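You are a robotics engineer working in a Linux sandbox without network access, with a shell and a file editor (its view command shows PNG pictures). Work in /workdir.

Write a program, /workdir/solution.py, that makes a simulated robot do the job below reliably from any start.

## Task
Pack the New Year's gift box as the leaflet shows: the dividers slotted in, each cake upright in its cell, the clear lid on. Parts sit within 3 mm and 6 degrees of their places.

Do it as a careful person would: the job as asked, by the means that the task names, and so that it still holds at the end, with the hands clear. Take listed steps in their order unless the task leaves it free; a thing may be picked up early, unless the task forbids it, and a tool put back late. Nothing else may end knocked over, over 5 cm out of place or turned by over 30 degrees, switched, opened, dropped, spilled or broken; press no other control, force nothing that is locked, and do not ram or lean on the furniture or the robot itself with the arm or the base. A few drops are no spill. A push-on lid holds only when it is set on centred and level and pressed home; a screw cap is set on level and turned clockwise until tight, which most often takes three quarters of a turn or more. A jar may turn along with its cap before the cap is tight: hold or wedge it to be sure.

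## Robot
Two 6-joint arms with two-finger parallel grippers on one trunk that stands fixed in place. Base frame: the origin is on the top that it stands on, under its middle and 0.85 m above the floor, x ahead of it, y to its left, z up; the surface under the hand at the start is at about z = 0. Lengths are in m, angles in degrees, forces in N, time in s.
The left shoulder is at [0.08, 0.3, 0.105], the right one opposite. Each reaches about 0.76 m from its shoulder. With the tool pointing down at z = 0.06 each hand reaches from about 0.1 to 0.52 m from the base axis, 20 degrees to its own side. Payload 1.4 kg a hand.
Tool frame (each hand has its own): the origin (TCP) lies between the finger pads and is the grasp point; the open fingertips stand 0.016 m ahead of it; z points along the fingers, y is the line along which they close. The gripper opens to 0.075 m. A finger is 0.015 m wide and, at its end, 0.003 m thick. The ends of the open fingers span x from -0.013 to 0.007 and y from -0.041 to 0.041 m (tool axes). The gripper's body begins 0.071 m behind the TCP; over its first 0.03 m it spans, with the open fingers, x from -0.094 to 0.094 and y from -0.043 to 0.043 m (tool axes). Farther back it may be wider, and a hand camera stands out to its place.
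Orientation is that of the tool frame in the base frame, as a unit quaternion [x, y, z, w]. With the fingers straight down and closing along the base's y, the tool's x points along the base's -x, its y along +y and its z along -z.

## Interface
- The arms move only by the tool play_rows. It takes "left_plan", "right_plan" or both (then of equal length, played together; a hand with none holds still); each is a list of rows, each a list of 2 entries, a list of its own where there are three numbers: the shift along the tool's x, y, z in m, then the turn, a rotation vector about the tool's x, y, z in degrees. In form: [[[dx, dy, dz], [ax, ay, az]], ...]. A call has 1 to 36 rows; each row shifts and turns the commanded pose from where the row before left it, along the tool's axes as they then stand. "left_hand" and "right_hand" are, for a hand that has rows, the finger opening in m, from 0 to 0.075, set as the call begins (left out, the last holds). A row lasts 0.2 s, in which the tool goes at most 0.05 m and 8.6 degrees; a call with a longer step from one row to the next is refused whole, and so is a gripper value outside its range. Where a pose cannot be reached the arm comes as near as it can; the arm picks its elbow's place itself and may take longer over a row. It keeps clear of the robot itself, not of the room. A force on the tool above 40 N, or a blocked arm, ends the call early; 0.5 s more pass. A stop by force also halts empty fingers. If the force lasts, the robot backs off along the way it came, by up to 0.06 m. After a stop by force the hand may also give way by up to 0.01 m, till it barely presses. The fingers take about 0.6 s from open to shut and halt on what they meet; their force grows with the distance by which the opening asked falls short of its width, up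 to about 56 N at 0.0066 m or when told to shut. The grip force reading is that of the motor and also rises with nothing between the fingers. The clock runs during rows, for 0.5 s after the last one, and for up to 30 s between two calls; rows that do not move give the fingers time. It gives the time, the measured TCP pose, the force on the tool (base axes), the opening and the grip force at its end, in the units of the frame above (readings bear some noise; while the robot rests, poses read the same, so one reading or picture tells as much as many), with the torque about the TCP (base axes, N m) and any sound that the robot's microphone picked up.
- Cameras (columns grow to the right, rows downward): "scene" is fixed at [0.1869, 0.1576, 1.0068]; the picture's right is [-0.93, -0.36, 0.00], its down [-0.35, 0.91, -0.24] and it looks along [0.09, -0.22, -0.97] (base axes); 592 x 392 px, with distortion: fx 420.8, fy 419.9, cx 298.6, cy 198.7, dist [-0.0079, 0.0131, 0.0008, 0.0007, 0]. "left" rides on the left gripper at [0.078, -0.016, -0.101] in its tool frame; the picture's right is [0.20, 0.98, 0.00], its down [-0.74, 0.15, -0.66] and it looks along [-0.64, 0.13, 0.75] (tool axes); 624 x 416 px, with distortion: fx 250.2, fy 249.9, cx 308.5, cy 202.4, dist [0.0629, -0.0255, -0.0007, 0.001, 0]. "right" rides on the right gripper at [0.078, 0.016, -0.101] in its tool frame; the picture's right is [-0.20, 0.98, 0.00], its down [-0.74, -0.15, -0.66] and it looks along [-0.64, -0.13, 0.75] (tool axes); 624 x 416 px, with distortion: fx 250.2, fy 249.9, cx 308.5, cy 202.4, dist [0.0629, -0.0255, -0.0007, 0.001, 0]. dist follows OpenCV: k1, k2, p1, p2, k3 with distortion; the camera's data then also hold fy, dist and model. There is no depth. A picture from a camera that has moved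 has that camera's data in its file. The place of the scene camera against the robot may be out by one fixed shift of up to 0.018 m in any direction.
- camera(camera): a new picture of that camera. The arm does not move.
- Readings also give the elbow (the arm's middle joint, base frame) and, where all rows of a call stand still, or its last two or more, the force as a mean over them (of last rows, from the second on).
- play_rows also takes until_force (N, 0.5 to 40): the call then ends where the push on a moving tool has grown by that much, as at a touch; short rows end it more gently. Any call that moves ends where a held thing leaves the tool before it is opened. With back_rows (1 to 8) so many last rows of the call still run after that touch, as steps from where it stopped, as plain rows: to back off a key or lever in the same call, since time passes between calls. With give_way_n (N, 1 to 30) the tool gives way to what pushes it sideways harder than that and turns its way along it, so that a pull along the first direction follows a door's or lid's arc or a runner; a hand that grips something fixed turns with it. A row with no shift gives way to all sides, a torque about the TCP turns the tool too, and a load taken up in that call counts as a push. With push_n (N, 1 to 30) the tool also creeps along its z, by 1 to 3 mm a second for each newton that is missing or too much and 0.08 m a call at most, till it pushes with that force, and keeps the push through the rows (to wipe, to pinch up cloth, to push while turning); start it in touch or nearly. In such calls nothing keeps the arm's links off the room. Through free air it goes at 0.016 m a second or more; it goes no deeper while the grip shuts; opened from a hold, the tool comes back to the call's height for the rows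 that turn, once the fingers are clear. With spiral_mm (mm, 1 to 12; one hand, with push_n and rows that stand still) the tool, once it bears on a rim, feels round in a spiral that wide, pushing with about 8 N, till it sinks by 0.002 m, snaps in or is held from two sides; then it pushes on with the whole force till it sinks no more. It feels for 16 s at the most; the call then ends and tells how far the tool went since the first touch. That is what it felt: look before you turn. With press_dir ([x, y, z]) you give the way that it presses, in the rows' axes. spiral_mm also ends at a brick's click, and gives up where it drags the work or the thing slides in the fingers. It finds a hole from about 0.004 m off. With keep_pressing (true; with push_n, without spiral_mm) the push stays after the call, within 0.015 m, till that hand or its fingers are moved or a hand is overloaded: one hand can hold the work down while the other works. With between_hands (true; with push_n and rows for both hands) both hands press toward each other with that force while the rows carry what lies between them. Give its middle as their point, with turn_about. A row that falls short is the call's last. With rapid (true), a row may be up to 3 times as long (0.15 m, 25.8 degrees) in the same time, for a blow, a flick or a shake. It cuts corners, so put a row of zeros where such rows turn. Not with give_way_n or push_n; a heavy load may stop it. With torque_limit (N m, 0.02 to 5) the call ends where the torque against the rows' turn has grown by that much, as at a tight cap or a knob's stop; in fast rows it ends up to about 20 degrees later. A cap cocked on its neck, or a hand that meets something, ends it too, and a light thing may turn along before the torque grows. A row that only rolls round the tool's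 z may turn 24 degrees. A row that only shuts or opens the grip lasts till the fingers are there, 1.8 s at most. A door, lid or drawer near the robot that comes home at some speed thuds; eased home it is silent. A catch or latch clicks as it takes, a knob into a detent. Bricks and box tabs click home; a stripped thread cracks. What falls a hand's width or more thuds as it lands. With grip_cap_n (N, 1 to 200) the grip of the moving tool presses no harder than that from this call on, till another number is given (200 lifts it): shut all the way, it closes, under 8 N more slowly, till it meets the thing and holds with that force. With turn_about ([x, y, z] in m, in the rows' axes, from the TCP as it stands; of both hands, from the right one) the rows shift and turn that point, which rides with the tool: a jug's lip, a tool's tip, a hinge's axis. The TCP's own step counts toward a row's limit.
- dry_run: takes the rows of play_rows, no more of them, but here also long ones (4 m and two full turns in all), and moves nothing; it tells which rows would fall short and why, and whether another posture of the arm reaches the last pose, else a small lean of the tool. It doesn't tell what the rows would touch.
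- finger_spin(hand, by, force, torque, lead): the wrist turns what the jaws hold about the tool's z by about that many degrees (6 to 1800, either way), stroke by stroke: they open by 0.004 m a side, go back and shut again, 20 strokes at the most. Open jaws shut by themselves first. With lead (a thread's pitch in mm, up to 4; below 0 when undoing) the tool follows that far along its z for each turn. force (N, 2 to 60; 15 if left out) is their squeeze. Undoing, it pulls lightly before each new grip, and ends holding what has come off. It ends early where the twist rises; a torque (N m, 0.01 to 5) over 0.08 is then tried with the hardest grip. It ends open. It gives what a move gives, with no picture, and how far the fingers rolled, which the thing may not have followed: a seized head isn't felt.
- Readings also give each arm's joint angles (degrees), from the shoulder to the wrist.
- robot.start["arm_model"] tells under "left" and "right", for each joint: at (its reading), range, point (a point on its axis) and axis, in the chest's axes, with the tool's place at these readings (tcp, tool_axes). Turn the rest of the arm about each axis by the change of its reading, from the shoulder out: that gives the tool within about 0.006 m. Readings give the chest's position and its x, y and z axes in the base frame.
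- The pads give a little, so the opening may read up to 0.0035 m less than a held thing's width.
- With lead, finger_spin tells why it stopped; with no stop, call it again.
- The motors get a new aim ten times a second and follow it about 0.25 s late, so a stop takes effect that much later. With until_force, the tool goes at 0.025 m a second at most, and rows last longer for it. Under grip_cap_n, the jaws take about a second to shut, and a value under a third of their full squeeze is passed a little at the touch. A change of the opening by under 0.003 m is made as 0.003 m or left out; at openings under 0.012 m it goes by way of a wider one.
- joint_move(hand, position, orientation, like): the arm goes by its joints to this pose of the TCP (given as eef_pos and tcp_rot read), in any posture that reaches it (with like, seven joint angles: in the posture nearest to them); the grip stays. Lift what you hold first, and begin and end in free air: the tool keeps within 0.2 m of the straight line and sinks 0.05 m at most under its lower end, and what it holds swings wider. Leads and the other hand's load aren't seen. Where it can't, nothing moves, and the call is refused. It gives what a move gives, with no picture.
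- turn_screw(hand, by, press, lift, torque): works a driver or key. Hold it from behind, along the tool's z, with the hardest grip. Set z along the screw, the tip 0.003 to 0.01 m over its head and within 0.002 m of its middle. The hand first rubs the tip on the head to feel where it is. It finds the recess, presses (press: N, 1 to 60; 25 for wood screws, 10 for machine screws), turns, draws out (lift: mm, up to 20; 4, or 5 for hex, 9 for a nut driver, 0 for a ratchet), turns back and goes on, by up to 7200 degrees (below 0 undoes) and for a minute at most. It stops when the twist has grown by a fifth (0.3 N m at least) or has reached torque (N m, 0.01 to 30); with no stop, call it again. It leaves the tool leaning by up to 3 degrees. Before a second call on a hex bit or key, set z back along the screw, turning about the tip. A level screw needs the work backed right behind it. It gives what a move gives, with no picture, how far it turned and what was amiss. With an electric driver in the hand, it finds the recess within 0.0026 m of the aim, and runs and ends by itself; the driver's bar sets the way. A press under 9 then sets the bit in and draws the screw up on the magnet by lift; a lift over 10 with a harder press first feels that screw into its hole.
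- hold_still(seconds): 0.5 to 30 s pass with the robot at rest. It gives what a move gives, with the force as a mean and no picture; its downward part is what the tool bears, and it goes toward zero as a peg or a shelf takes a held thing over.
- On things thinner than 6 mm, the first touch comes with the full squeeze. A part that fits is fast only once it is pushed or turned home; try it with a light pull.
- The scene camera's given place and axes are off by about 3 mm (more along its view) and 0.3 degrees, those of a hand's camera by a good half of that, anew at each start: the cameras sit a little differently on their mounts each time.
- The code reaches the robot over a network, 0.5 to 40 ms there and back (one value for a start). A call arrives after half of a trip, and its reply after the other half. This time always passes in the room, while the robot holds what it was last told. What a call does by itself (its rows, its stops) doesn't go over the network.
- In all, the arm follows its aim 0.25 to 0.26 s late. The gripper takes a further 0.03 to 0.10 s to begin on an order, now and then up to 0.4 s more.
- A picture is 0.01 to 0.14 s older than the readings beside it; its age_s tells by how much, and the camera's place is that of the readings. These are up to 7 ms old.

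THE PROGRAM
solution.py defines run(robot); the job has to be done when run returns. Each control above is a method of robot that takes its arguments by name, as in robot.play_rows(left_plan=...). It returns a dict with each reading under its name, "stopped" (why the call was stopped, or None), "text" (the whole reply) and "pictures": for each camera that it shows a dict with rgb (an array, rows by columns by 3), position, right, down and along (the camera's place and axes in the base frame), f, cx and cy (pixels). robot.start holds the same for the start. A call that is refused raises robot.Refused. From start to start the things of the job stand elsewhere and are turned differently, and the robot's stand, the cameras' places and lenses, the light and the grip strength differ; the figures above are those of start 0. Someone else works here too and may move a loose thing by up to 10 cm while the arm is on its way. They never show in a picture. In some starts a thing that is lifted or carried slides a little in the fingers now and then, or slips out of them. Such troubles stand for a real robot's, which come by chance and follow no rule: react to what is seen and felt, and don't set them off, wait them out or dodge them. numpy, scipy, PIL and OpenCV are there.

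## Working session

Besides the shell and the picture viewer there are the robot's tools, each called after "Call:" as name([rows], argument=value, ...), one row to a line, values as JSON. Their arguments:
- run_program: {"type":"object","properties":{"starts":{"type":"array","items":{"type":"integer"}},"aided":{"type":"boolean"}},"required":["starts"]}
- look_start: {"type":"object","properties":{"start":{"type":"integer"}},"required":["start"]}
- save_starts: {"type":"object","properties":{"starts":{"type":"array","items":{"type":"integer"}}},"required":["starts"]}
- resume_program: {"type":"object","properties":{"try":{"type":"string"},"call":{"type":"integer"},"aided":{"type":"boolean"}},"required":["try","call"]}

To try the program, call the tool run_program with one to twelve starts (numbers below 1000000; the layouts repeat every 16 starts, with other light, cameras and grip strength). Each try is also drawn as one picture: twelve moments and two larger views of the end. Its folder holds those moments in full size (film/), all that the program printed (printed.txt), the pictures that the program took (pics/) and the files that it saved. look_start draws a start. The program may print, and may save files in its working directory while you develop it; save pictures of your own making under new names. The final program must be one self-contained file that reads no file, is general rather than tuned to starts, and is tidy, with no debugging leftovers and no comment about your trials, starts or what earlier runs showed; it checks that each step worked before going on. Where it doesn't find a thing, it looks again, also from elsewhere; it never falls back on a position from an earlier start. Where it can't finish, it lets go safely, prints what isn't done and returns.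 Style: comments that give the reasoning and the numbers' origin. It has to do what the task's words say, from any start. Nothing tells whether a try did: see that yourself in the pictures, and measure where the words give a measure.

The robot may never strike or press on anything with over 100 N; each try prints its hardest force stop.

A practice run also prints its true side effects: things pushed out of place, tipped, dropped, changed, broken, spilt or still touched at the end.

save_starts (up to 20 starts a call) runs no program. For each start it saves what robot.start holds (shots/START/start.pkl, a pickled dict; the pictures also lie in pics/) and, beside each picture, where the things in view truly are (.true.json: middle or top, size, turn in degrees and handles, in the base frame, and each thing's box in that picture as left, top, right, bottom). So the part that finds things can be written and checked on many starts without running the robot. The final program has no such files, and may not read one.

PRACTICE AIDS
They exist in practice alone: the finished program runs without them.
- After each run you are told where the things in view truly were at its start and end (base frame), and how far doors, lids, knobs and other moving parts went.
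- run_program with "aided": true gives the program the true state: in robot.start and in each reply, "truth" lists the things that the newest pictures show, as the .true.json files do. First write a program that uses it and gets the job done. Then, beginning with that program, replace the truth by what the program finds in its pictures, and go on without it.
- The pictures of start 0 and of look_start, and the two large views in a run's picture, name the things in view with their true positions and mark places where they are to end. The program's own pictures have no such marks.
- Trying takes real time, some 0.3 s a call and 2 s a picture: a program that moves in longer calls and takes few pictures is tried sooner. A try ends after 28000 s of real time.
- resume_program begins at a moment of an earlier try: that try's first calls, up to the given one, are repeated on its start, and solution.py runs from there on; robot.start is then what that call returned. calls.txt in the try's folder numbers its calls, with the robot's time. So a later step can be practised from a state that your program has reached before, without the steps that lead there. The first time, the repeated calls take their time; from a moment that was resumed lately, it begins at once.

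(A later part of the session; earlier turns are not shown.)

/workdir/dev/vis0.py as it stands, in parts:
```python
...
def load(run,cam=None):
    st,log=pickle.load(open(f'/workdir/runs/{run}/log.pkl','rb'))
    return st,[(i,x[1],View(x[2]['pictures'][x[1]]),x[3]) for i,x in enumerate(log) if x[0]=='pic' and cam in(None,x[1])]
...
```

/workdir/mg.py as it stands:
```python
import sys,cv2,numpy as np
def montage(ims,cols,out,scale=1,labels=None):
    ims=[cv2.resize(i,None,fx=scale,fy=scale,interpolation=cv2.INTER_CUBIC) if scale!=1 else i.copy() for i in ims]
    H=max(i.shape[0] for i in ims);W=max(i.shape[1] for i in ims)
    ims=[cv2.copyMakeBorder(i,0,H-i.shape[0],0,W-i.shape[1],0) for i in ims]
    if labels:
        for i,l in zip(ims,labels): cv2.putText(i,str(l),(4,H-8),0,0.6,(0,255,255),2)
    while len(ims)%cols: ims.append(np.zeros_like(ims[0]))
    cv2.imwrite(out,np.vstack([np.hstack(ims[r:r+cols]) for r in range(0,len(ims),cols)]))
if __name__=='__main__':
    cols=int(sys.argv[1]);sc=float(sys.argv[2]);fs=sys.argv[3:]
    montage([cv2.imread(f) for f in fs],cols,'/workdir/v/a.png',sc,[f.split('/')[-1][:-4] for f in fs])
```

View /workdir/v/a.png

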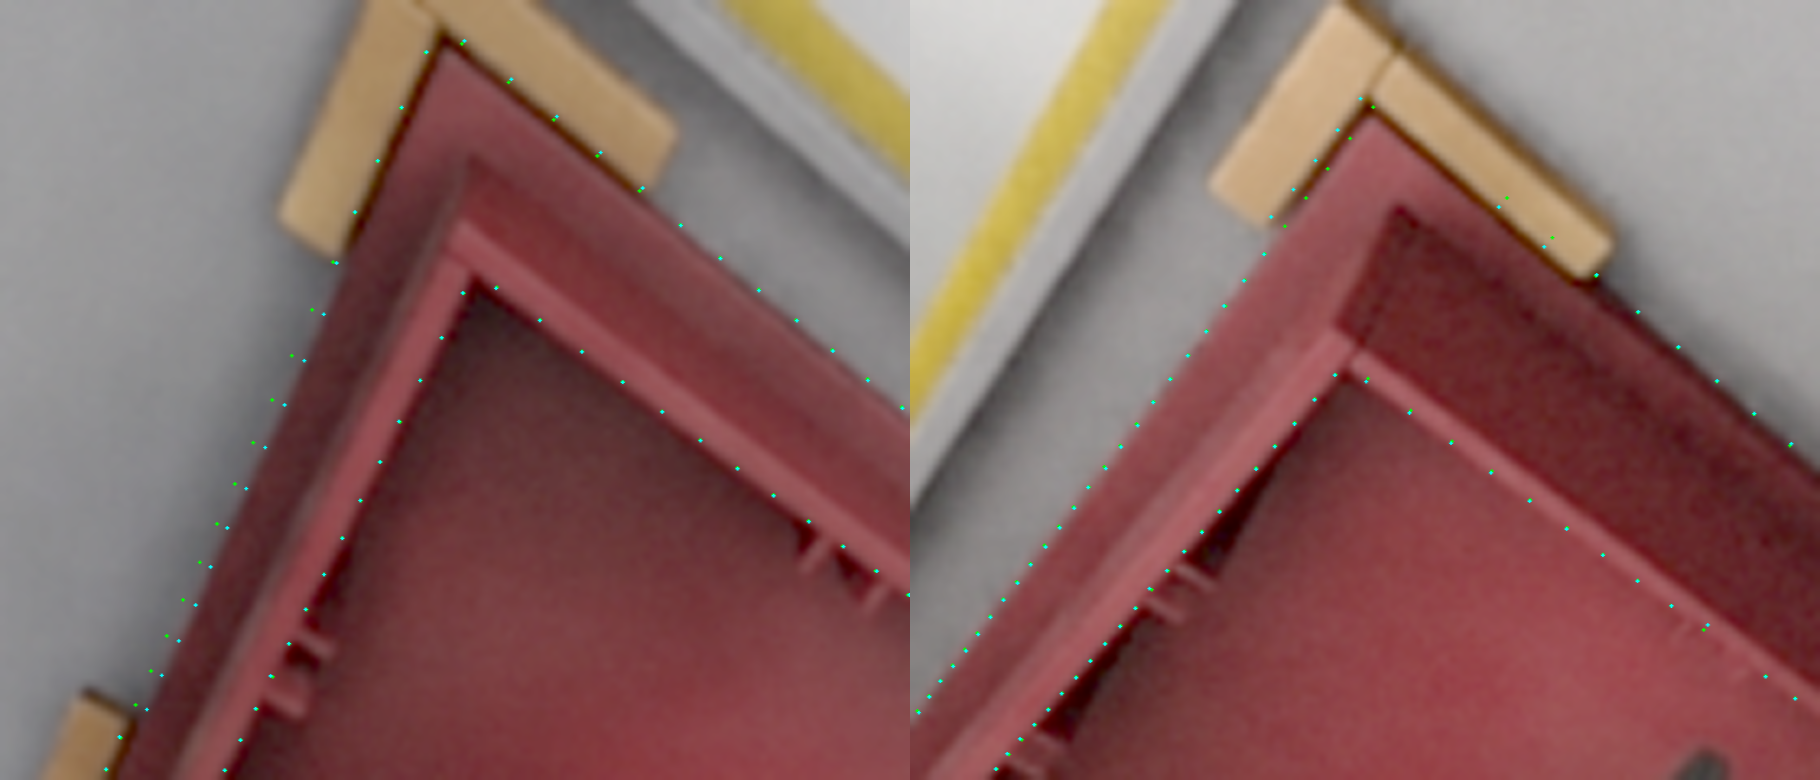

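```bash
cd /workdir && ls -la . dev runs v | head -120 && cat dev/kin.py dev/vis0.py
```

```text
.:
total 56
drwxr-xr-x  8 agent agent 4096 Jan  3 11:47 .
drwxr-xr-x 22 root  root  4096 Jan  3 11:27 ..
drwxr-xr-x  2 agent agent 4096 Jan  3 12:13 dev
-rw-r--r--  1 agent agent  777 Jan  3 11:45 mg.py
-rw-r--r--  1 agent agent 1236 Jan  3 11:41 mont.py
drwxr-xr-x  2 agent agent 4096 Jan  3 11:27 pics
-rw-r--r--  1 agent agent  500 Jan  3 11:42 rel.py
drwxr-xr-x 10 agent agent 4096 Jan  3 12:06 runs
drwxr-xr-x 18 agent agent 4096 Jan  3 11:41 shots
-rw-r--r--  1 agent agent 4216 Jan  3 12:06 solution.py
drwxr-xr-x  3 agent agent 4096 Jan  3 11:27 start0
-rw-r--r--  1 agent agent 1447 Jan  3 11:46 t1.py
drwxr-xr-x  2 agent agent 4096 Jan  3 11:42 v

dev:
total 436
drwxr-xr-x 2 agent agent   4096 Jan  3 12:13 .
drwxr-xr-x 8 agent agent   4096 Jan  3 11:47 ..
-rw-r--r-- 1 agent agent    399 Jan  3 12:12 a3.py
-rw-r--r-- 1 agent agent   3028 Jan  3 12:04 boxfit.py
-rw-r--r-- 1 agent agent   3166 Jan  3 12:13 boxfit2.py
-rw-r--r-- 1 agent agent   3127 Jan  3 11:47 e2.py
-rw-r--r-- 1 agent agent   2228 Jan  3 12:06 e3.py
-rw-r--r-- 1 agent agent 385928 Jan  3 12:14 errs.pkl
-rw-r--r-- 1 agent agent   2997 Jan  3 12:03 fing.pkl
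-rw-r--r-- 1 agent agent   1468 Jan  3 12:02 fing.py
-rw-r--r-- 1 agent agent   3263 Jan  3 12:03 fing2.py
-rw-r--r-- 1 agent agent   1988 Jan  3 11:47 kin.py
-rw-r--r-- 1 agent agent    800 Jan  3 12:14 t.py
-rw-r--r-- 1 agent agent   2623 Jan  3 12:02 vis0.py
-rw-r--r-- 1 agent agent   3705 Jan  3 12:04 vis1.py

runs:
total 40
drwxr-xr-x 10 agent agent 4096 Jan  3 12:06 .
drwxr-xr-x  8 agent agent 4096 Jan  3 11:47 ..
drwxr-xr-x  3 agent agent 4096 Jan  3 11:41 002_start1
drwxr-xr-x  4 agent agent 4096 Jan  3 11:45 003_start0
drwxr-xr-x  4 agent agent 4096 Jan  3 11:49 004_start1
drwxr-xr-x  4 agent agent 4096 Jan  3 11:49 004_start8
drwxr-xr-x  4 agent agent 4096 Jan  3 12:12 005_start0
drwxr-xr-x  4 agent agent 4096 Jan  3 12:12 005_start1
drwxr-xr-x  4 agent agent 4096 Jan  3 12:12 005_start14
drwxr-xr-x  4 agent agent 4096 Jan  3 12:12 005_start8

v:
total 21828
drwxr-xr-x 2 agent agent    4096 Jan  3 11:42 .
drwxr-xr-x 8 agent agent    4096 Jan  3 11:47 ..
-rw-r--r-- 1 agent agent 1080752 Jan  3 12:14 a.png
-rw-r--r-- 1 agent agent 3174410 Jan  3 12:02 b.png
-rw-r--r-- 1 agent agent 2929837 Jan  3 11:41 m_left0.png
-rw-r--r-- 1 agent agent 2806763 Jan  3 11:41 m_left1.png
-rw-r--r-- 1 agent agent 3029734 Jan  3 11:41 m_right0.png
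-rw-r--r-- 1 agent agent 3139811 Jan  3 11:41 m_right1.png
-rw-r--r-- 1 agent agent 3121127 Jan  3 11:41 m_scene0.png
-rw-r--r-- 1 agent agent 3044174 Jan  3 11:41 m_scene1.png
import numpy as np, pickle, time
from scipy.spatial.transform import Rotation as Rot
np.set_printoptions(precision=2, suppress=True, linewidth=200)
J6=[0,1,3,4,5,6]
def pose(r,h):
    T=np.eye(4); T[:3,:3]=Rot.from_quat(r[h+'_tcp_rot']).as_matrix(); T[:3,3]=r[h+'_eef_pos']; return T
class Kin:
    def __init__(s,start,h):
        m=start['arm_model'][h]
        s.ax=np.array(m['axis'])[J6]; s.ax/=np.linalg.norm(s.ax,axis=1)[:,None]
        s.pt=np.array(m['point'])[J6]+[0,0,0.105]; s.at=np.array(m['at'])[J6]; s.lim=np.array(m['range'])[J6]
        s.M=np.eye(4); s.M[:3,:3]=Rot.from_matrix(np.array(m['tool_axes']).T).as_matrix(); s.M[:3,3]=np.array(m['tcp'])+[0,0,0.105]
    def fk(s,q,jac=False):
        T=np.eye(4);A=[];P=[]
        Rs=Rot.from_rotvec(s.ax*np.radians(np.array(q)-s.at)[:,None]).as_matrix()
        for a,p,R in zip(s.ax,s.pt,Rs):
            A.append(T[:3,:3]@a);P.append(T[:3,:3]@p+T[:3,3])
            S=np.eye(4);S[:3,:3]=R;S[:3,3]=p-R@p;T=T@S
        T=T@s.M
        if not jac: return T
        A=np.array(A);return T,np.vstack([np.cross(A,T[:3,3]-np.array(P)).T,A.T])
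    def ik(s,T,q):
        q=np.array(q,float)
        for i in range(40):
            F,J=s.fk(q,True); e=np.r_[T[:3,3]-F[:3,3],Rot.from_matrix(T[:3,:3]@F[:3,:3].T).as_rotvec()]
            if np.abs(e).max()<1e-6: break
            d=np.degrees(np.linalg.solve(J.T@J+1e-6*np.eye(6),J.T@e)); q+=d/max(1,np.abs(d).max()/20)
        return q
def rows(A,B,step=0.04,ang=7,n=None):
    d=B[:3,3]-A[:3,3]; rv=Rot.from_matrix(A[:3,:3].T@B[:3,:3]).as_rotvec()
    n=n or int(max(1,np.ceil(np.linalg.norm(d)/step),np.ceil(np.degrees(np.linalg.norm(rv))/ang)))
    out=[];R=A[:3,:3]
    for i in range(n):
        out.append([(R.T@d/n).tolist(),np.degrees(rv/n).tolist()]); R=R@Rot.from_rotvec(rv/n).as_matrix()
    return out
def down(p,yaw=0,pitch=0,roll=0):
    T=np.eye(4); T[:3,3]=p
    T[:3,:3]=Rot.from_euler('ZYX',[yaw,pitch,roll],degrees=True).as_matrix()@np.diag([-1.,1,-1]); return T
import numpy as np, cv2, pickle, sys
from scipy.spatial.transform import Rotation as Rot
from scipy.optimize import least_squares
from scipy.ndimage import map_coordinates
sys.path.insert(0,'/workdir'); sys.path.insert(0,'/workdir/dev')
from kin import *
from mg import montage
def tf(p=(0,0,0),rv=(0,0,0)):
    T=np.eye(4);T[:3,:3]=Rot.from_rotvec(rv).as_matrix();T[:3,3]=p;return T
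def inv(T):
    I=np.eye(4);I[:3,:3]=T[:3,:3].T;I[:3,3]=-T[:3,:3].T@T[:3,3];return I
def app(T,P): return np.asarray(P)@T[:3,:3].T+T[:3,3]
def vec(T): return np.r_[T[:3,3],Rot.from_matrix(T[:3,:3]).as_rotvec()]
class View:
    def __init__(s,p):
        s.raw=p['rgb']; im=p['rgb'].astype(np.float32)
        s.f=np.array([p['f'],p.get('fy',p['f'])]); s.c=np.array([p['cx'],p['cy']]); s.d=np.array(p.get('dist',[0]*5),float)
        s.T=np.eye(4); s.T[:3,:3]=Rot.from_matrix(np.array([p['right'],p['down'],p['along']]).T).as_matrix(); s.T[:3,3]=p['position']
        mx=im.max(2);mn=im.min(2);g=(mx-mn<0.25*mx)&(mn>40)&(mx<240)
        m=np.median(im[g]/im[g].mean(1,keepdims=True),0); s.im=im/m
        s.h,s.w=im.shape[:2]
    def proj(s,P):
        z=np.maximum(P[...,2],1e-3); x=P[...,0]/z;y=P[...,1]/z; r=np.minimum(x*x+y*y,2.6);k1,k2,p1,p2,k3=s.d
        return np.stack([x*k+2*p1*x*y+p2*(r+2*x*x),y*k+p1*(r+2*y*y)+2*p2*x*y],-1)*s.f+s.c
    def ray(s,uv):
        uv=np.asarray(uv,float);n=(uv-s.c)/s.f; P=np.concatenate([n,np.ones_like(n[...,:1])],-1)
        for i in range(8): P[...,:2]-=(s.proj(P)-uv)/s.f*0.95
        return P
def load(run,cam=None):
    st,log=pickle.load(open(f'/workdir/runs/{run}/log.pkl','rb'))
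    return st,[(i,x[1],View(x[2]['pictures'][x[1]]),x[3]) for i,x in enumerate(log) if x[0]=='pic' and cam in(None,x[1])]
def zoom(v,x0,y0,x1,y1,s,gam=0.6,grid=20,lines=(),pts=()):
    im=v.raw[y0:y1,x0:x1,::-1]; im=((im/255.)**gam*255).astype(np.uint8)
    im=cv2.resize(im,None,fx=s,fy=s,interpolation=cv2.INTER_CUBIC)
    q=lambda p:tuple(np.round(((np.array(p)-[x0,y0]+.5)*s-.5)*16).astype(int).clip(-10**6,10**6).tolist())
    if grid:
        for x in range(-(-x0//grid)*grid,x1,grid):
            cv2.putText(im,str(x),(int((x-x0+.5)*s)-12,12),0,0.4,(0,255,255),1)
            for y in range(-(-y0//grid)*grid,y1,grid): cv2.circle(im,q((x,y)),20,(255,255,0),-1,16,4)
        for y in range(-(-y0//grid)*grid,y1,grid): cv2.putText(im,str(y),(0,int((y-y0+.5)*s)+4),0,0.4,(0,255,255),1)
    for L in lines:
        for a,b in zip(L[:-1],L[1:]): cv2.line(im,q(a),q(b),(0,255,0),1,16,4)
    for P,col in pts:
        for p in P: cv2.circle(im,q(p),20,col,-1,16,4)
    return im
```

```bash
cd /workdir && cat dev/vis1.py dev/fing2.py dev/boxfit2.py dev/e3.py
```

```text
from vis0 import *
from scipy.ndimage import gaussian_filter1d
C0=np.eye(4); C0[:3,:3]=Rot.from_matrix(np.array([[-0.2031,0.9791,0.0005],[-0.7386,-0.1528,-0.6566],[-0.6428,-0.1335,0.7543]]).T).as_matrix(); C0[:3,3]=[0.0778,0.0154,-0.1002]
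CL=np.eye(4); CL[:3,:3]=Rot.from_matrix(np.array([[0.2031,0.9791,0.0005],[-0.7386,0.1528,-0.6566],[-0.6428,0.1335,0.7543]]).T).as_matrix(); CL[:3,3]=[0.0786,-0.0161,-0.1011]
FG,FD=pickle.load(open('/workdir/dev/fing.pkl','rb'))
def mount(i,h): d=FD[i,h]; return tf(d[:3])@(C0 if h=='right' else CL)@tf(rv=d[3:])
def gmask(v,C,o):
    m=np.zeros((v.h,v.w),np.uint8)
    tip=np.array([[7,0,16],[7,3,16],[-7,0,14],[-7,3,14],[7,0,-11],[7,7.5,-11],[-28,0,-11],[-28,7.5,-11]])
    main=np.array([[7,0,-11],[7,7.5,-11],[-28,0,-11],[-28,7.5,-11],[7,0,-70],[7,26,-54],[7,26,-70],[-49,2,-34],[-49,26,-60]])
    polys=[P/1000*[1,s,1]+[0,s*o/2,0] for P in(tip,main) for s in(1,-1)]
    polys.append(np.array([[x,y,z] for x in(7,-20) for y in(-50,50) for z in(-62,-100)])/1000)
    for P in polys: cv2.fillConvexPoly(m,cv2.convexHull(v.proj(app(inv(C),P)).round().astype(np.int32)),1)
    m[345:]=1
    return cv2.dilate(m,np.ones((7,7)))
def line(a,b,n): return np.array(a)+np.outer((np.arange(n)+.5)/n,np.subtract(b,a))
def prism(poly,z0,z1,ns):
    poly=np.array(poly,float);P=[]
    for k,(a,b) in enumerate(zip(poly,np.roll(poly,-1,0))):
        for z in(z0,z1): P+=[[[*a,z]],line([*a,z],[*b,z],ns[k%len(ns)])]
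        P.append(line([*a,z0],[*a,z1],max(1,ns[-1]//4)))
    return np.vstack(P)
def rect(a,b): return [(a,b),(-a,b),(-a,-b),(a,-b)]
def outline(v,X,pieces):
    H=[];out=[]
    for P in pieces:
        Q=app(X,P);ok=Q[:,2]>0.02;xy=Q[:,:2]/np.maximum(Q[:,2:],0.02)
        h=cv2.convexHull(xy[ok].astype(np.float32))[:,0].astype(float);e=np.roll(h,-1,0)-h;L=np.linalg.norm(e,axis=1);k=L>1e-5
        n=np.c_[e[k,1],-e[k,0]]/L[k,None];H.append((xy,ok,n,(n*h[k]).sum(1)))
    base=0
    for i,(xy,ok,n,d) in enumerate(H):
        s=xy@n.T-d;j=s.argmax(1);keep=ok&(s.max(1)>-2e-5)
        for k,(_,_,n2,d2) in enumerate(H):
            if k!=i: keep&=(xy@n2.T-d2).max(1)>0.004
        out.append((base+np.nonzero(keep)[0],n[j[keep]]));base+=len(xy)
    idx=np.concatenate([o[0] for o in out]);n=np.vstack([o[1] for o in out])
    Q=app(X,np.vstack(pieces)[idx]);t=v.proj(Q+np.c_[-n[:,1],n[:,0],0*idx]*1e-4)-v.proj(Q);t/=np.linalg.norm(t,axis=1)[:,None]
    return idx,np.c_[t[:,1],-t[:,0]]
def search(v,F,uv,n,rng,mask,thr,refine=True):
    t=np.c_[-n[:,1],n[:,0]];st=.5;s=np.arange(-rng-2,rng+2.01,st)
    def prof(F,c,s): return np.mean([cv2.remap(F,*(c[:,None]+n[:,None]*s[None,:,None]+t[:,None]*a).astype(np.float32).transpose(2,0,1),cv2.INTER_LINEAR,borderMode=cv2.BORDER_REPLICATE) for a in(-1,0,1)],0)
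    def peak(d,s):
        j=d.argmax(1).clip(1,d.shape[1]-2);I=np.arange(len(j));a,b,c=d[I,j-1],d[I,j],d[I,j+1]
        return s[j]+st*np.clip((a-c)/(2*(a-2*b+c)-1e-9),-1,1),b
    d=-gaussian_filter1d(prof(F,uv,s),1.6,axis=1,order=1)[:,3:-3]/st
    off,b=peak(d,s[3:-3]);q=uv+n*off[:,None];ok=(b>thr)&(abs(off)<rng)
    if refine:
        s=np.arange(-3.5,3.51,st);p=prof(v.im.astype(np.float32),q,s);dc=p[:,-4:-1].mean(1)-p[:,1:4].mean(1)
        d=gaussian_filter1d(np.einsum('nsc,nc->ns',p,dc),1.4,axis=1,order=1)[:,3:-3];o2,_=peak(d,s[3:-3]);q=q+n*o2[:,None]
    for p in(uv,q):
        i=p.round().astype(int);ins=(i[:,0]>3)&(i[:,0]<v.w-4)&(i[:,1]>3)&(i[:,1]<v.h-4);ok&=ins;ok[ins]&=mask[i[ins,1],i[ins,0]]==0
    return q,ok
def feats(v):
    R,G,B=v.im.astype(np.float32).transpose(2,0,1);S=R+G+B+30
    v.red=np.clip((R-2*G+B)/S,0,.22);v.lum=np.log(S);v.yel=np.clip((G-B)/S,0,.25)
def irls(r,sig): r=r/sig; return np.sign(r)*np.sqrt(np.log1p(r*r))
exec(open('fing.py').read().split("v=data[16]")[0])
def pts(g,o):
    # returns points, tangents (tool frame) with finger on the left of tangent handled by sign
    t,k,e,b0,b1,b2=g[0:3],g[3:6],g[6:9],g[9:12],g[12:15],g[15:18]
    out=[];tan=[];sg=[]
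    for side in (1,-1):
        m=np.array([1,side,1]);sh=np.array([0,side*o/2,0])
        segs=[(k,t,6,1,.12,.85),(e,k,12,1,.1,.92),(t,t*[1,0,1],2,1,.45,.55)]
        if o>0.045: segs+=[(b0,b1,3,1,.3,.8),(b1,b2,12,1,.1,.85)]
        for a,b,n,s_,lo,hi in segs:
            u=np.linspace(lo,hi,n)[:,None]; out.append((a+(b-a)*u)*m+sh); tan.append(np.tile((b-a)*m/np.linalg.norm(b-a),(n,1))); sg+= [side]*n
    return np.vstack(out),np.vstack(tan),np.array(sg)
g0=np.array([5.5,1.6,14.5, 5.5,6.7,-10, 5.5,24,-54, 4,0,14.5, -4,0,9.5, -49,0,-36.])/1000
keys=sorted(set((i,h) for i,h,v,o in data))
def cam(h,d): return tf(d[:3])@(C0 if h=='right' else CL)@tf(rv=d[3:])
def measure(v,T,P,Tn,sg,rng):
    uv=v.proj(app(inv(T),P));t=v.proj(app(inv(T),P+Tn*1e-4))-uv;t/=np.linalg.norm(t,axis=1)[:,None]
    n=np.c_[t[:,1],-t[:,0]]*-sg[:,None]   # outward
    L=np.log(v.im.max(2)+15) if rng>3 else v.im.mean(2)
    s=np.arange(-rng-1,rng+1.01,.25)
    prof=np.mean([map_coordinates(L,(uv[:,None]+n[:,None]*s[None,:,None]+t[:,None]*a).transpose(2,0,1)[::-1],order=1,mode='nearest') for a in(-1,0,1)],0)
    from scipy.ndimage import gaussian_filter1d
    d=gaussian_filter1d(prof,3,axis=1,order=1)[:,4:-4];j=d.argmax(1).clip(1,d.shape[1]-2);I=np.arange(len(j))
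    a,b,c=d[I,j-1],d[I,j],d[I,j+1];off=s[4:-4][j]+.25*np.clip((a-c)/(2*(a-2*b+c)-1e-9),-1,1)
    ok=(b>(0.01 if rng>3 else 1.5))&(abs(off)<rng-.3)
    return uv+n*off[:,None],n,ok
D={k:np.zeros(6) for k in keys};g=g0.copy()
SG=np.array([.002]*3+[.003]*3)
for it,rng in enumerate([16,10,6,4,2.5,2.5,2.5]):
    M=[measure(v,cam(h,D[i,h]),*pts(g,o),rng) for i,h,v,o in data]
    def res1(k,g,d):
        r=[(((v.proj(app(inv(cam(h,d)),pts(g,o)[0]))-m[0])*m[1]).sum(1))[m[2]] for (i,h,v,o),m in zip(data,M) if (i,h)==k]
        r=np.concatenate(r)/(0.4 if it>2 else 1.5); r=np.sign(r)*np.sqrt(np.log1p(r*r)); return np.r_[r,d/SG]
    if it<2:
        for k in keys: D[k]=least_squares(lambda d:res1(k,g,d),D[k],x_scale=SG).x
    else:
        def f(x): return np.concatenate([res1(k,x[:18],x[18+6*j:24+6*j]) for j,k in enumerate(keys)]+[(x[:18]-g0)/np.array([3,3,3, 3,3,1, 3,3,.2, .2,.3,3, 1,.3,3, .2,3,5])*1000])
        x=np.r_[g,np.concatenate([D[k] for k in keys])]
        ns=[len(res1(k,g,D[k])) for k in keys];Sp=np.zeros((sum(ns)+18,len(x)));Sp[:,:18]=1;a=0
        for j,n in enumerate(ns): Sp[a:a+n,18+6*j:24+6*j]=1;a+=n
        x=least_squares(f,x,jac_sparsity=Sp,x_scale=0.001,max_nfev=12).x;g=x[:18]
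        for j,k in enumerate(keys): D[k]=x[18+6*j:24+6*j]
    print(it,g*1000,np.median(np.abs(np.concatenate([res1(k,g,D[k]) for k in keys]))))
for h in ['right','left']:
    A=np.array([D[k] for k in keys if k[1]==h])*np.array([1000]*3+[57.3]*3);print(h,A.mean(0),A.std(0)); print(A[[0,1,8]])
ims=[]
for j in [0,1,16,7,len(data)-5,len(data)-2]:
    i,h,v,o=data[j];ims.append(zoom(v,110,140,530,330,1.5,grid=0,pts=[(v.proj(app(inv(cam(h,D[i,h])),pts(g,o)[0])),(0,255,0))]))
montage(ims,3,'/workdir/v/a.png');pickle.dump((g,D),open('fing.pkl','wb'))
from vis1 import *
import itertools
def boxP(g):
    a,b,t,A,B,zf,z0,h=g
    ins=[];tn=[];R=rect(a-t,b-t)
    for k in range(4):
        L=line([*R[k],h],[*R[(k+1)%4],h],[40,20][(k+1)%2]);ins.append(L);tn.append(np.tile((L[1]-L[0])/np.linalg.norm(L[1]-L[0]),(len(L),1)))
    return [prism(rect(a,b),zf,h,[20,40,20,40]),prism(rect(A,B),z0,zf,[20,40,20,40])],np.vstack(ins),np.vstack(tn)
g0=np.array([46.3,89.9,2.8,51.95,96.5,5.2,2.4,27])/1000
data=[]
for i,c,yaw in [(0,(.261,-.18),-11),(1,(.263,-.144),-6.2),(8,(.3,-.067),7),(14,(.29,-.069),7.4)]:
    st,log=pickle.load(open(f'/workdir/runs/005_start{i}/log.pkl','rb'));last={};prev={}
    for k,x in enumerate(log):
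        if x[0]=='move': last[x[1]]=x;continue
        h=x[1];v=View(x[2]['pictures'][h]);r=x[3];feats(v);C=mount(i,h);B=tf([*c,.011],[0,0,np.radians(yaw)])
        K=Kin(st,h);q=np.array(r[h+'_joint angles'])[J6];qi=K.ik(v.T@inv(C0 if h=='right' else CL),q);q=(q+qi)/2
        data.append(dict(i=i,k=k,h=h,v=v,r=r,C=C,B=B,K=K,q=q,qc=last[h][2],tag=last[h][4],m=gmask(v,C,r[h+'_opening']),X=inv(K.fk(q)@C)@B))
exec('def meas'+open('boxfit.py').read().split('def meas')[1].split('g=g0.copy()')[0])
g=g0.copy();P=allP(g);E={}
for d in data:
    d['X']=inv(E.get((d['i'],d['h']),np.eye(4))@d['K'].fk(d['q'])@d['C'])@d['B']
    for rng in [30,15,8,4,2.5]:
        meas(d,g,rng);x=least_squares(lambda x:np.r_[irls(res(d,P,x),rng/5),x/[.02,.02,.02,.1,.1,.1]],np.zeros(6),x_scale=.01).x;d['X']=d['X']@tf(x[:3],x[3:])
    r=res(d,P,np.zeros(6));d['n']=(abs(r)<.7).sum();d['ok']=d['n']>100 and d['n']>.8*len(r)
    if d['ok']: E[d['i'],d['h']]=d['B']@inv(d['X'])@inv(d['C'])@inv(d['K'].fk(d['q']))
print([(d['i'],d['h'],d['k'],int(d['n']),len(d['M'][0])) for d in data if not d['ok']])
full=data;data=[d for d in full if d['ok'] and d['tag']=='tour'][::3]

for it in range(4):
    for d in data: meas(d,g,2.5)
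    NG=8+(4 if it==3 else 0)
    def f(x):
        P=allP(x[:8]);R=[]
        for j,d in enumerate(data):
            v=d['v'];f0,c0=v.f,v.c
            if NG>8: v.f=f0+1000*x[8:10];v.c=c0+1000*x[10:12]
            R.append(irls(res(d,P,x[NG+6*j:NG+6+6*j]),.5));v.f,v.c=f0,c0
        return np.concatenate(R+[(x[:8]-g0)/[5,5,5,5,.001,5,5,.001]*1000])
    ns=[len(d['M'][0]) for d in data];Sp=np.zeros((sum(ns)+8,NG+6*len(data)),bool);Sp[:,:NG]=1;a=0
    for j,n in enumerate(ns): Sp[a:a+n,NG+6*j:NG+6+6*j]=1;a+=n
    S=least_squares(f,np.r_[g,np.zeros(NG-8+6*len(data))],jac_sparsity=Sp,x_scale=.001,max_nfev=25,tr_options=dict(atol=1e-10,btol=1e-10));x=S.x
    print(x[:NG]*1000,S.cost/sum(ns))
    if it==3: break
    g=x[:8]
    for j,d in enumerate(data): d['X']=d['X']@tf(x[NG+6*j:NG+3+6*j],x[NG+3+6*j:NG+6+6*j])
P=allP(g);out=[]
for d in full:
    if not d['ok']: continue
    for it in range(2):
        meas(d,g,2.5);s=least_squares(lambda x:irls(res(d,P,x),.5),np.zeros(6),x_scale=.01);x=s.x;d['X']=d['X']@tf(x[:3],x[3:])
    out.append(dict(i=d['i'],h=d['h'],tag=d['tag'],q=d['q'],qc=d['qc'],K=d['K'],B=d['B'],T=d['B']@inv(d['X'])@inv(d['C']),info=s.jac.T@s.jac,med=np.median(abs(res(d,P,np.zeros(6))))))
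print(np.median([o['med'] for o in out]))
pickle.dump(out,open('errs.pkl','wb'))
def run(robot):
    r=robot.start; log=[]; H=['right','left']
    K={h:Kin(r,h) for h in H}; q={h:K[h].at.copy() for h in H}; cmd={h:K[h].fk(q[h]) for h in H}
    tr=r['truth']; L=[x for x in tr if x['name']=='long divider'][0]; yaw=L['yaw']+90
    Rw=Rot.from_euler('z',yaw,degrees=True).as_matrix()
    def W(x,y,z): return np.array([*L['centre'][:2],0])+Rw@[x-0.179,y+0.016,z]
    def go(tag='',still=0,n=None,**kw):
        nonlocal r
        T={h:kw.pop(h) for h in H if h in kw}
        n=n or max(len(rows(cmd[h],T[h])) for h in T)
        r=robot.play_rows(**{h+'_plan':rows(cmd[h],T[h],n=n)+[[[0,0,0],[0,0,0]]]*still for h in T},**kw)
        for h in T:
            cmd[h]=T[h]; q[h]=K[h].ik(T[h],q[h]); log.append(('move',h,q[h].copy(),r,tag))
        x=[l for l in r['text'].split('\n') if not l.startswith(('left_','right_','time','chest','right joints','left joints'))]
        if x: print(x)
    def pic(*cs):
        for c in cs: log.append(('pic',c,robot.camera(camera=c),r))
    go(right=down(W(0.01,0,0.10),yaw),left=down([0.28,0.22,0.13],0),still=2)
    q0={h:q[h].copy() for h in H}; s=np.array([.5,-1,1,1,1,1]); d=0
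    for tag,step,N,n,still in [('a',-1.5,2,1,0),('b',.2,22,1,0),('c',-.2,20,1,0),('d',1,6,1,0),('e',-1,6,1,0),('f',1,6,3,1),('g',-1,6,3,1)]:
        for i in range(N):
            d+=step; go(tag,still,n,**{h:K[h].fk(q0[h]+d*s*(1 if h=='right' else [1,1,1,-1,1,1])) for h in H})
            if tag in 'bc' and i%2: pic('right')
    rng=np.random.default_rng(1)
    def tour(h,N,lo,hi):
        k=0
        while k<N:
            u=rng.uniform(lo,hi); T=down(W(*u[:3]),yaw+u[3],u[4],u[5]); qq=K[h].ik(T,q[h])
            if np.abs(K[h].fk(qq)-T).max()>1e-4 or qq[3]>82 or abs(qq[5])>110 or qq[2]<35 or abs(qq[5]-q[h][5])>50: continue
            go('tour',1,**{h:T}); pic(h); k+=1
            if k%3==0:
                T=T.copy();T[2,3]-=0.015; go('drop',1,**{h:T}); pic(h)
    go(left=down([0.25,0.28,0.14],0))
    tour('right',24,[-.03,-.06,.085,-30,-15,-4],[.04,.06,.14,100,10,4])
    go(right=down([0.25,-0.36,0.14],0)); go(left=down(W(-0.02,0.2,0.13),yaw-50))
    tour('left',15,[-.04,.03,.09,-110,-20,-4],[.04,.16,.14,-30,5,4])
    pickle.dump((robot.start,log),open('log.pkl','wb'))
```

```bash
cd /workdir && cat dev/boxfit.py dev/t.py; cat shots/0/pics/*scene.true.json | head -c 5000; ls shots/0/pics; python3 -c "
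import pickle
s=pickle.load(open('shots/0/start.pkl','rb'));print(s.keys());print(s['text'] if 'text' in s else '');print(s['arm_model']['right'])"
```

```text
from vis1 import *
def boxP(g):
    a,b,t,zf,A,B,h=g
    ins=[];tn=[]
    R=rect(a-t,b-t)
    for k in range(4):
        L=line([*R[k],h],[*R[(k+1)%4],h],[20,40][k%2]);ins.append(L);tn.append(np.tile((L[1]-L[0])/np.linalg.norm(L[1]-L[0]),(len(L),1)))
    return [prism(rect(a,b),zf,h,[20,40,20,40]),prism(rect(A,B),0,zf,[20,40,20,40])],np.vstack(ins),np.vstack(tn)
g0=np.array([46,90,2.5,3,52.5,96.5,27])/1000
data=[]
for run,i,c,yaw in [('003_start0',0,(.261,-.18),-11),('004_start1',1,(.263,-.144),-6),('004_start8',8,(.3,-.067),7)]:
    if i==0:
        log=pickle.load(open('/workdir/runs/003_start0/log.pkl','rb'));P=[(k,c_,View(q['pictures'][c_]),r) for k,(c_,q,r) in enumerate(log) if c_=='right' and 0<k<8]
    else: P=[p for p in load(run,'right')[1] if p[0] not in(51,55,59)]
    for k,h,v,r in P:
        feats(v);C=mount(i,h);B=tf([*c,.011],[0,0,np.radians(yaw)])
        data.append(dict(i=i,k=k,v=v,r=r,C=C,B=B,m=gmask(v,C,r[h+'_opening']),X=inv(pose(r,h)@C)@B))
def meas(d,g,rng):
    v,X=d['v'],d['X'];pc,ins,tn=boxP(g);idx,n=outline(v,X,pc);P=np.vstack(pc)
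    q,ok=search(v,v.red,v.proj(app(X,P[idx])),n,rng,d['m'],0.015,rng<5)
    I,Q,N=idx[ok],q[ok],n[ok]
    if rng<5:
        uv=v.proj(app(X,ins));t=v.proj(app(X,ins+tn*1e-4))-uv;t/=np.linalg.norm(t,axis=1)[:,None];n=np.c_[t[:,1],-t[:,0]]
        q,ok=search(v,v.lum,uv,n,min(rng,2.5),d['m'],0.04,True)
        I=np.r_[I,len(P)+np.nonzero(ok)[0]];Q=np.vstack([Q,q[ok]]);N=np.vstack([N,n[ok]])
    d['M']=I,Q,N
def res(d,P,x): I,Q,N=d['M'];return ((d['v'].proj(app(d['X']@tf(x[:3],x[3:]),P[I]))-Q)*N).sum(1)
def allP(g): pc,ins,tn=boxP(g);return np.vstack(pc+[ins])
g=g0.copy()
for it,rng in enumerate([35,20,10,6,4,4,2.5,2.5]):
    for d in data: meas(d,g,rng)
    P=allP(g)
    if it<4:
        for d in data:
            x=least_squares(lambda x:np.r_[irls(res(d,P,x),rng/5),x/[.02,.02,.02,.1,.1,.1]],np.zeros(6),x_scale=.01).x;d['X']=d['X']@tf(x[:3],x[3:])
    else:
        def f(x):
            P=allP(x[:7]);return np.concatenate([irls(res(d,P,x[7+6*j:13+6*j]),.5) for j,d in enumerate(data)]+[(x[:7]-g0)/[5,5,5,5,5,.001,5]*1000])
        ns=[len(d['M'][0]) for d in data];Sp=np.zeros((sum(ns)+7,7+6*len(data)),bool);Sp[:,:7]=1;a=0
        for j,n in enumerate(ns): Sp[a:a+n,7+6*j:13+6*j]=1;a+=n
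        x=least_squares(f,np.r_[g,np.zeros(6*len(data))],jac_sparsity=Sp,x_scale=.001,max_nfev=15).x;g=x[:7]
        for j,d in enumerate(data): d['X']=d['X']@tf(x[7+6*j:10+6*j],x[10+6*j:13+6*j])
        print(g*1000)
P=allP(g);out=[]
for d in data:
    Tt=d['B']@inv(d['X'])@inv(d['C']);Tr=pose(d['r'],'right');r=res(d,P,np.zeros(6))
    print(d['i'],d['k'],len(r),'%.2f'%np.median(abs(r)),np.array(d['r']['right_joint angles'])[J6].round(0),1000*(Tt[:3,3]-Tr[:3,3]),np.degrees(vec(Tt@inv(Tr))[3:]))
    out.append((d['i'],d['k'],d['r'],Tt))
pickle.dump(out,open('errs.pkl','wb'))
montage([zoom(d['v'],100,0,540,260,1.45,grid=0,pts=[(d['v'].proj(app(d['X'],P[d['M'][0]])),(0,255,0))]) for d in [data[j] for j in (1,4,5,6,17,18)]],3,'/workdir/v/a.png')
s=open('boxfit2.py').read().split("print([(d['i']")[0].replace(",(8,(.3,-.067),7),(14,(.29,-.069),7.4)","").replace("(0,(.261,-.18),-11),","")
exec(s)
ims=[]
def rectify(v,X,z,x0,x1,y0,y1,s):
    xs=np.arange(x0,x1,1/s);ys=np.arange(y0,y1,1/s);G=np.stack(np.broadcast_arrays(xs[:,None],ys[None],z),-1)/1000
    uv=v.proj(app(X,G)).astype(np.float32);im=cv2.remap(v.raw,uv[...,0],uv[...,1],cv2.INTER_CUBIC)[:,:,::-1]
    return ((im/255.)**.55*255).astype(np.uint8)
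for d in data:
    if d['k'] in (219,239):
        r=res(d,P,np.zeros(6));uv=d['v'].proj(app(d['X'],P[d['M'][0]]));c=uv[np.argmin(uv[:,1])].astype(int)
        ims.append(zoom(d['v'],max(c[0]-70,0),max(c[1]-15,0),c[0]+70,max(c[1]-15,0)+120,6.5,.5,grid=0,pts=[(uv,(0,255,0)),(d['M'][1],(255,255,0))]))
montage(ims,2,'/workdir/v/a.png')
{"time_s": 0.0, "things": [{"name": "long divider", "centre": [0.434, -0.23, 0.025], "size": [0.174, 0.002, 0.027], "yaw": -101.0, "tilt": 0, "foot_top_z": [0.011, 0.038], "box": [242, 89, 281, 147]}, {"name": "short divider", "centre": [0.403, -0.224, 0.025], "size": [0.086, 0.002, 0.027], "yaw": -101.0, "tilt": 0, "foot_top_z": [0.011, 0.038], "box": [262, 109, 282, 140]}, {"name": "short divider", "centre": [0.371, -0.218, 0.025], "size": [0.086, 0.002, 0.027], "yaw": -101.0, "tilt": 0, "foot_top_z": [0.011, 0.038], "box": [273, 114, 293, 145]}, {"name": "short divider", "centre": [0.34, -0.211, 0.025], "size": [0.086, 0.002, 0.027], "yaw": -101.0, "tilt": 0, "foot_top_z": [0.011, 0.038], "box": [284, 121, 304, 152]}, {"name": "green tea cake", "centre": [0.278, 0.082, 0.03], "size": [0.033, 0.033, 0.038], "yaw": -11.0, "tilt": 0, "foot_top_z": [0.011, 0.049], "box": [266, 248, 281, 263]}, {"name": "canele", "centre": [0.416, 0.119, 0.03], "size": [0.033, 0.033, 0.038], "yaw": -11.0, "tilt": 0, "foot_top_z": [0.011, 0.049], "box": [205, 242, 221, 257]}, {"name": "strawberry cake", "centre": [0.476, -0.274, 0.03], "size": [0.033, 0.033, 0.038], "yaw": -11.0, "tilt": 0, "foot_top_z": [0.011, 0.049], "box": [246, 88, 259, 105]}, {"name": "canele", "centre": [0.353, 0.132, 0.03], "size": [0.033, 0.033, 0.038], "yaw": -11.0, "tilt": 0, "foot_top_z": [0.011, 0.049], "box": [228, 257, 244, 272]}, {"name": "canele", "centre": [0.404, 0.057, 0.03],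 "size": [0.033, 0.033, 0.038], "yaw": -11.0, "tilt": 0, "foot_top_z": [0.011, 0.049], "box": [221, 219, 236, 235]}, {"name": "strawberry cake", "centre": [0.29, 0.144, 0.03], "size": [0.033, 0.033, 0.038], "yaw": -11.0, "tilt": 0, "foot_top_z": [0.011, 0.049], "box": [251, 271, 266, 286]}, {"name": "canele", "centre": [0.341, 0.07, 0.03], "size": [0.033, 0.033, 0.038], "yaw": -11.0, "tilt": 0, "foot_top_z": [0.011, 0.049], "box": [244, 234, 258, 249]}, {"name": "green tea cake", "centre": [0.492, -0.196, 0.03], "size": [0.033, 0.033, 0.038], "yaw": -11.0, "tilt": 0, "foot_top_z": [0.011, 0.049], "box": [228, 113, 242, 130]}, {"name": "gift box lid", "centre": [0.503, 0.001, 0.044], "size": [0.191, 0.103, 0.066], "yaw": -101.0, "tilt": 0, "foot_top_z": [0.011, 0.077], "box": [155, 145, 240, 236]}, {"name": "shop scale tare button", "centre": [0.456, 0.25, 0.064], "handles": [[0.455, 0.25, 0.066]], "moves": "slides", "axis": [0.5, -0.1, -0.86], "now": -0.0, "shut_open": [0.0, 0.002]}, {"name": "rusk pouch", "centre": [0.288, -0.405, 0.011], "size": [0.1, 0.18, 0.022], "yaw": -103.0, "tilt": 0, "foot_top_z": [0.0, 0.022], "box": [299, 52, 376, 114]}, {"name": "gift box", "centre": [0.261, -0.18, 0.025], "size": [0.193, 0.105, 0.027], "yaw": -101.0, "tilt": 0, "foot_top_z": [0.011, 0.038], "box": [281, 118, 357, 203]}]}000_left.json
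000_left.png
000_left.true.json
000_right.json
000_right.png
000_right.true.json
000_scene.json
000_scene.png
000_scene.true.json
dict_keys(['stopped', 'text', 'time', 'left_eef_pos', 'left_tcp_rot', 'left_contact_force', 'left_torque', 'left_opening', 'left_grip_force', 'left_joint angles', 'left_elbow', 'right_eef_pos', 'right_tcp_rot', 'right_contact_force', 'right_torque', 'right_opening', 'right_grip_force', 'right_joint angles', 'right_elbow', 'chest position', 'chest axes', 'pictures', 'arm_model'])
time: 0.0
left_eef_pos: [0.3938, 0.2941, 0.1182]
left_tcp_rot: [-0.001, 1.0, -0.005, -0.008]
left_contact_force: [-0.5, 0.0, -0.1]
left_torque: [-0.01, -0.02, -0.03]
left_opening: 0.075
left_grip_force: 0.0
left_joint angles: [0.7, 24.6, 0.0, 76.4, 80.0, 89.4, 0.7]
left_elbow: [0.19, 0.298, 0.3451]
right_eef_pos: [0.3982, -0.2941, 0.1239]
right_tcp_rot: [-0.001, 1.0, 0.005, -0.007]
right_contact_force: [-0.4, -0.9, -0.8]
right_torque: [-0.02, -0.06, -0.02]
right_opening: 0.075
right_grip_force: 0.0
right_joint angles: [0.6, 25.6, 0.0, 73.6, 81.6, 89.4, 0.5]
right_elbow: [0.1939, -0.2989, 0.3431]
chest position: [0.0001, -0.0001, 0.105]
chest axes: [[1.0, 0.0, 0.0], [0.0, 1.0, 0.0], [0.0, 0.0, 1.0]]
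{'at': [0.62, 25.56, 0.0, 73.57, 81.63, 89.39, 0.52], 'range': [[-148.0, 173.0], [-88.0, 118.0], [0.0, 0.0], [2.0, 175.0], [-88.0, 88.0], [2.0, 178.0], [-118.0, 118.0]], 'point': [[0.06, -0.3, -0.0409], [0.08, -0.2998, 0.0], [0.08, -0.2998, 0.0], [0.1939, -0.2985, 0.2382], [0.4453, -0.2958, 0.2586], [0.4838, -0.2954, 0.184], [0.4438, -0.2954, 0.1493]], 'axis': [[0.0, 0.0, 1.0], [-0.0109, 0.9999, 0.0], [0.0, 0.0, 0.0], [-0.0109, 0.9999, 0.0], [-0.0109, 0.9999, 0.0], [-0.9999, -0.0109, 0.0133], [-0.0135, 0.0106, -0.9999]], 'slides': [False, False, False, False, False, False, False], 'tcp': [0.3981, -0.2941, 0.0189], 'tool_axes': [[-0.9999, -0.0019, 0.0134], [-0.0017, 0.9999, 0.0106], [-0.0135, 0.0106, -0.9999]]}
```

View /workdir/start0/pics/000_scene.png

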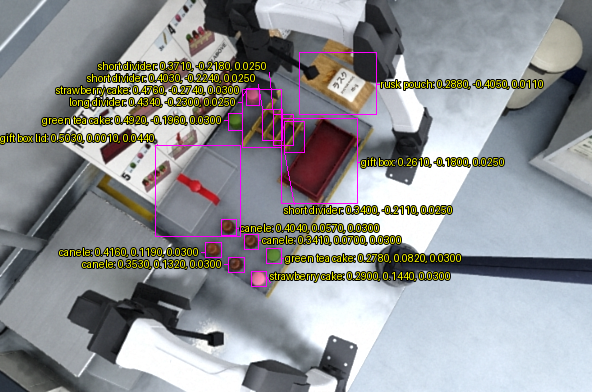

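```bash
cd /workdir/dev && cat > t.py <<'E'
from vis1 import *
st,P=load('004_start8')
print([(i,c) for i,c,v,r in P])
d={i:v for i,c,v,r in P}
ims=[((d[i].raw[:,:,::-1]/255.)**.75*255).astype(np.uint8) for i in (3,36,44,51,55,76)]
montage(ims,2,'/workdir/v/a.png',1.3)
E
python3 t.py
```

```text
[(2, 'right'), (3, 'left'), (4, 'scene'), (7, 'right'), (10, 'right'), (13, 'right'), (16, 'right'), (19, 'right'), (22, 'right'), (25, 'right'), (28, 'right'), (31, 'right'), (32, 'left'), (35, 'right'), (36, 'left'), (39, 'right'), (40, 'left'), (43, 'right'), (44, 'left'), (47, 'right'), (48, 'left'), (51, 'right'), (52, 'left'), (55, 'right'), (56, 'left'), (59, 'right'), (60, 'left'), (63, 'right'), (64, 'left'), (67, 'right'), (68, 'left'), (71, 'right'), (72, 'left'), (75, 'right'), (76, 'left'), (79, 'right'), (80, 'left'), (83, 'right'), (84, 'left')]
```

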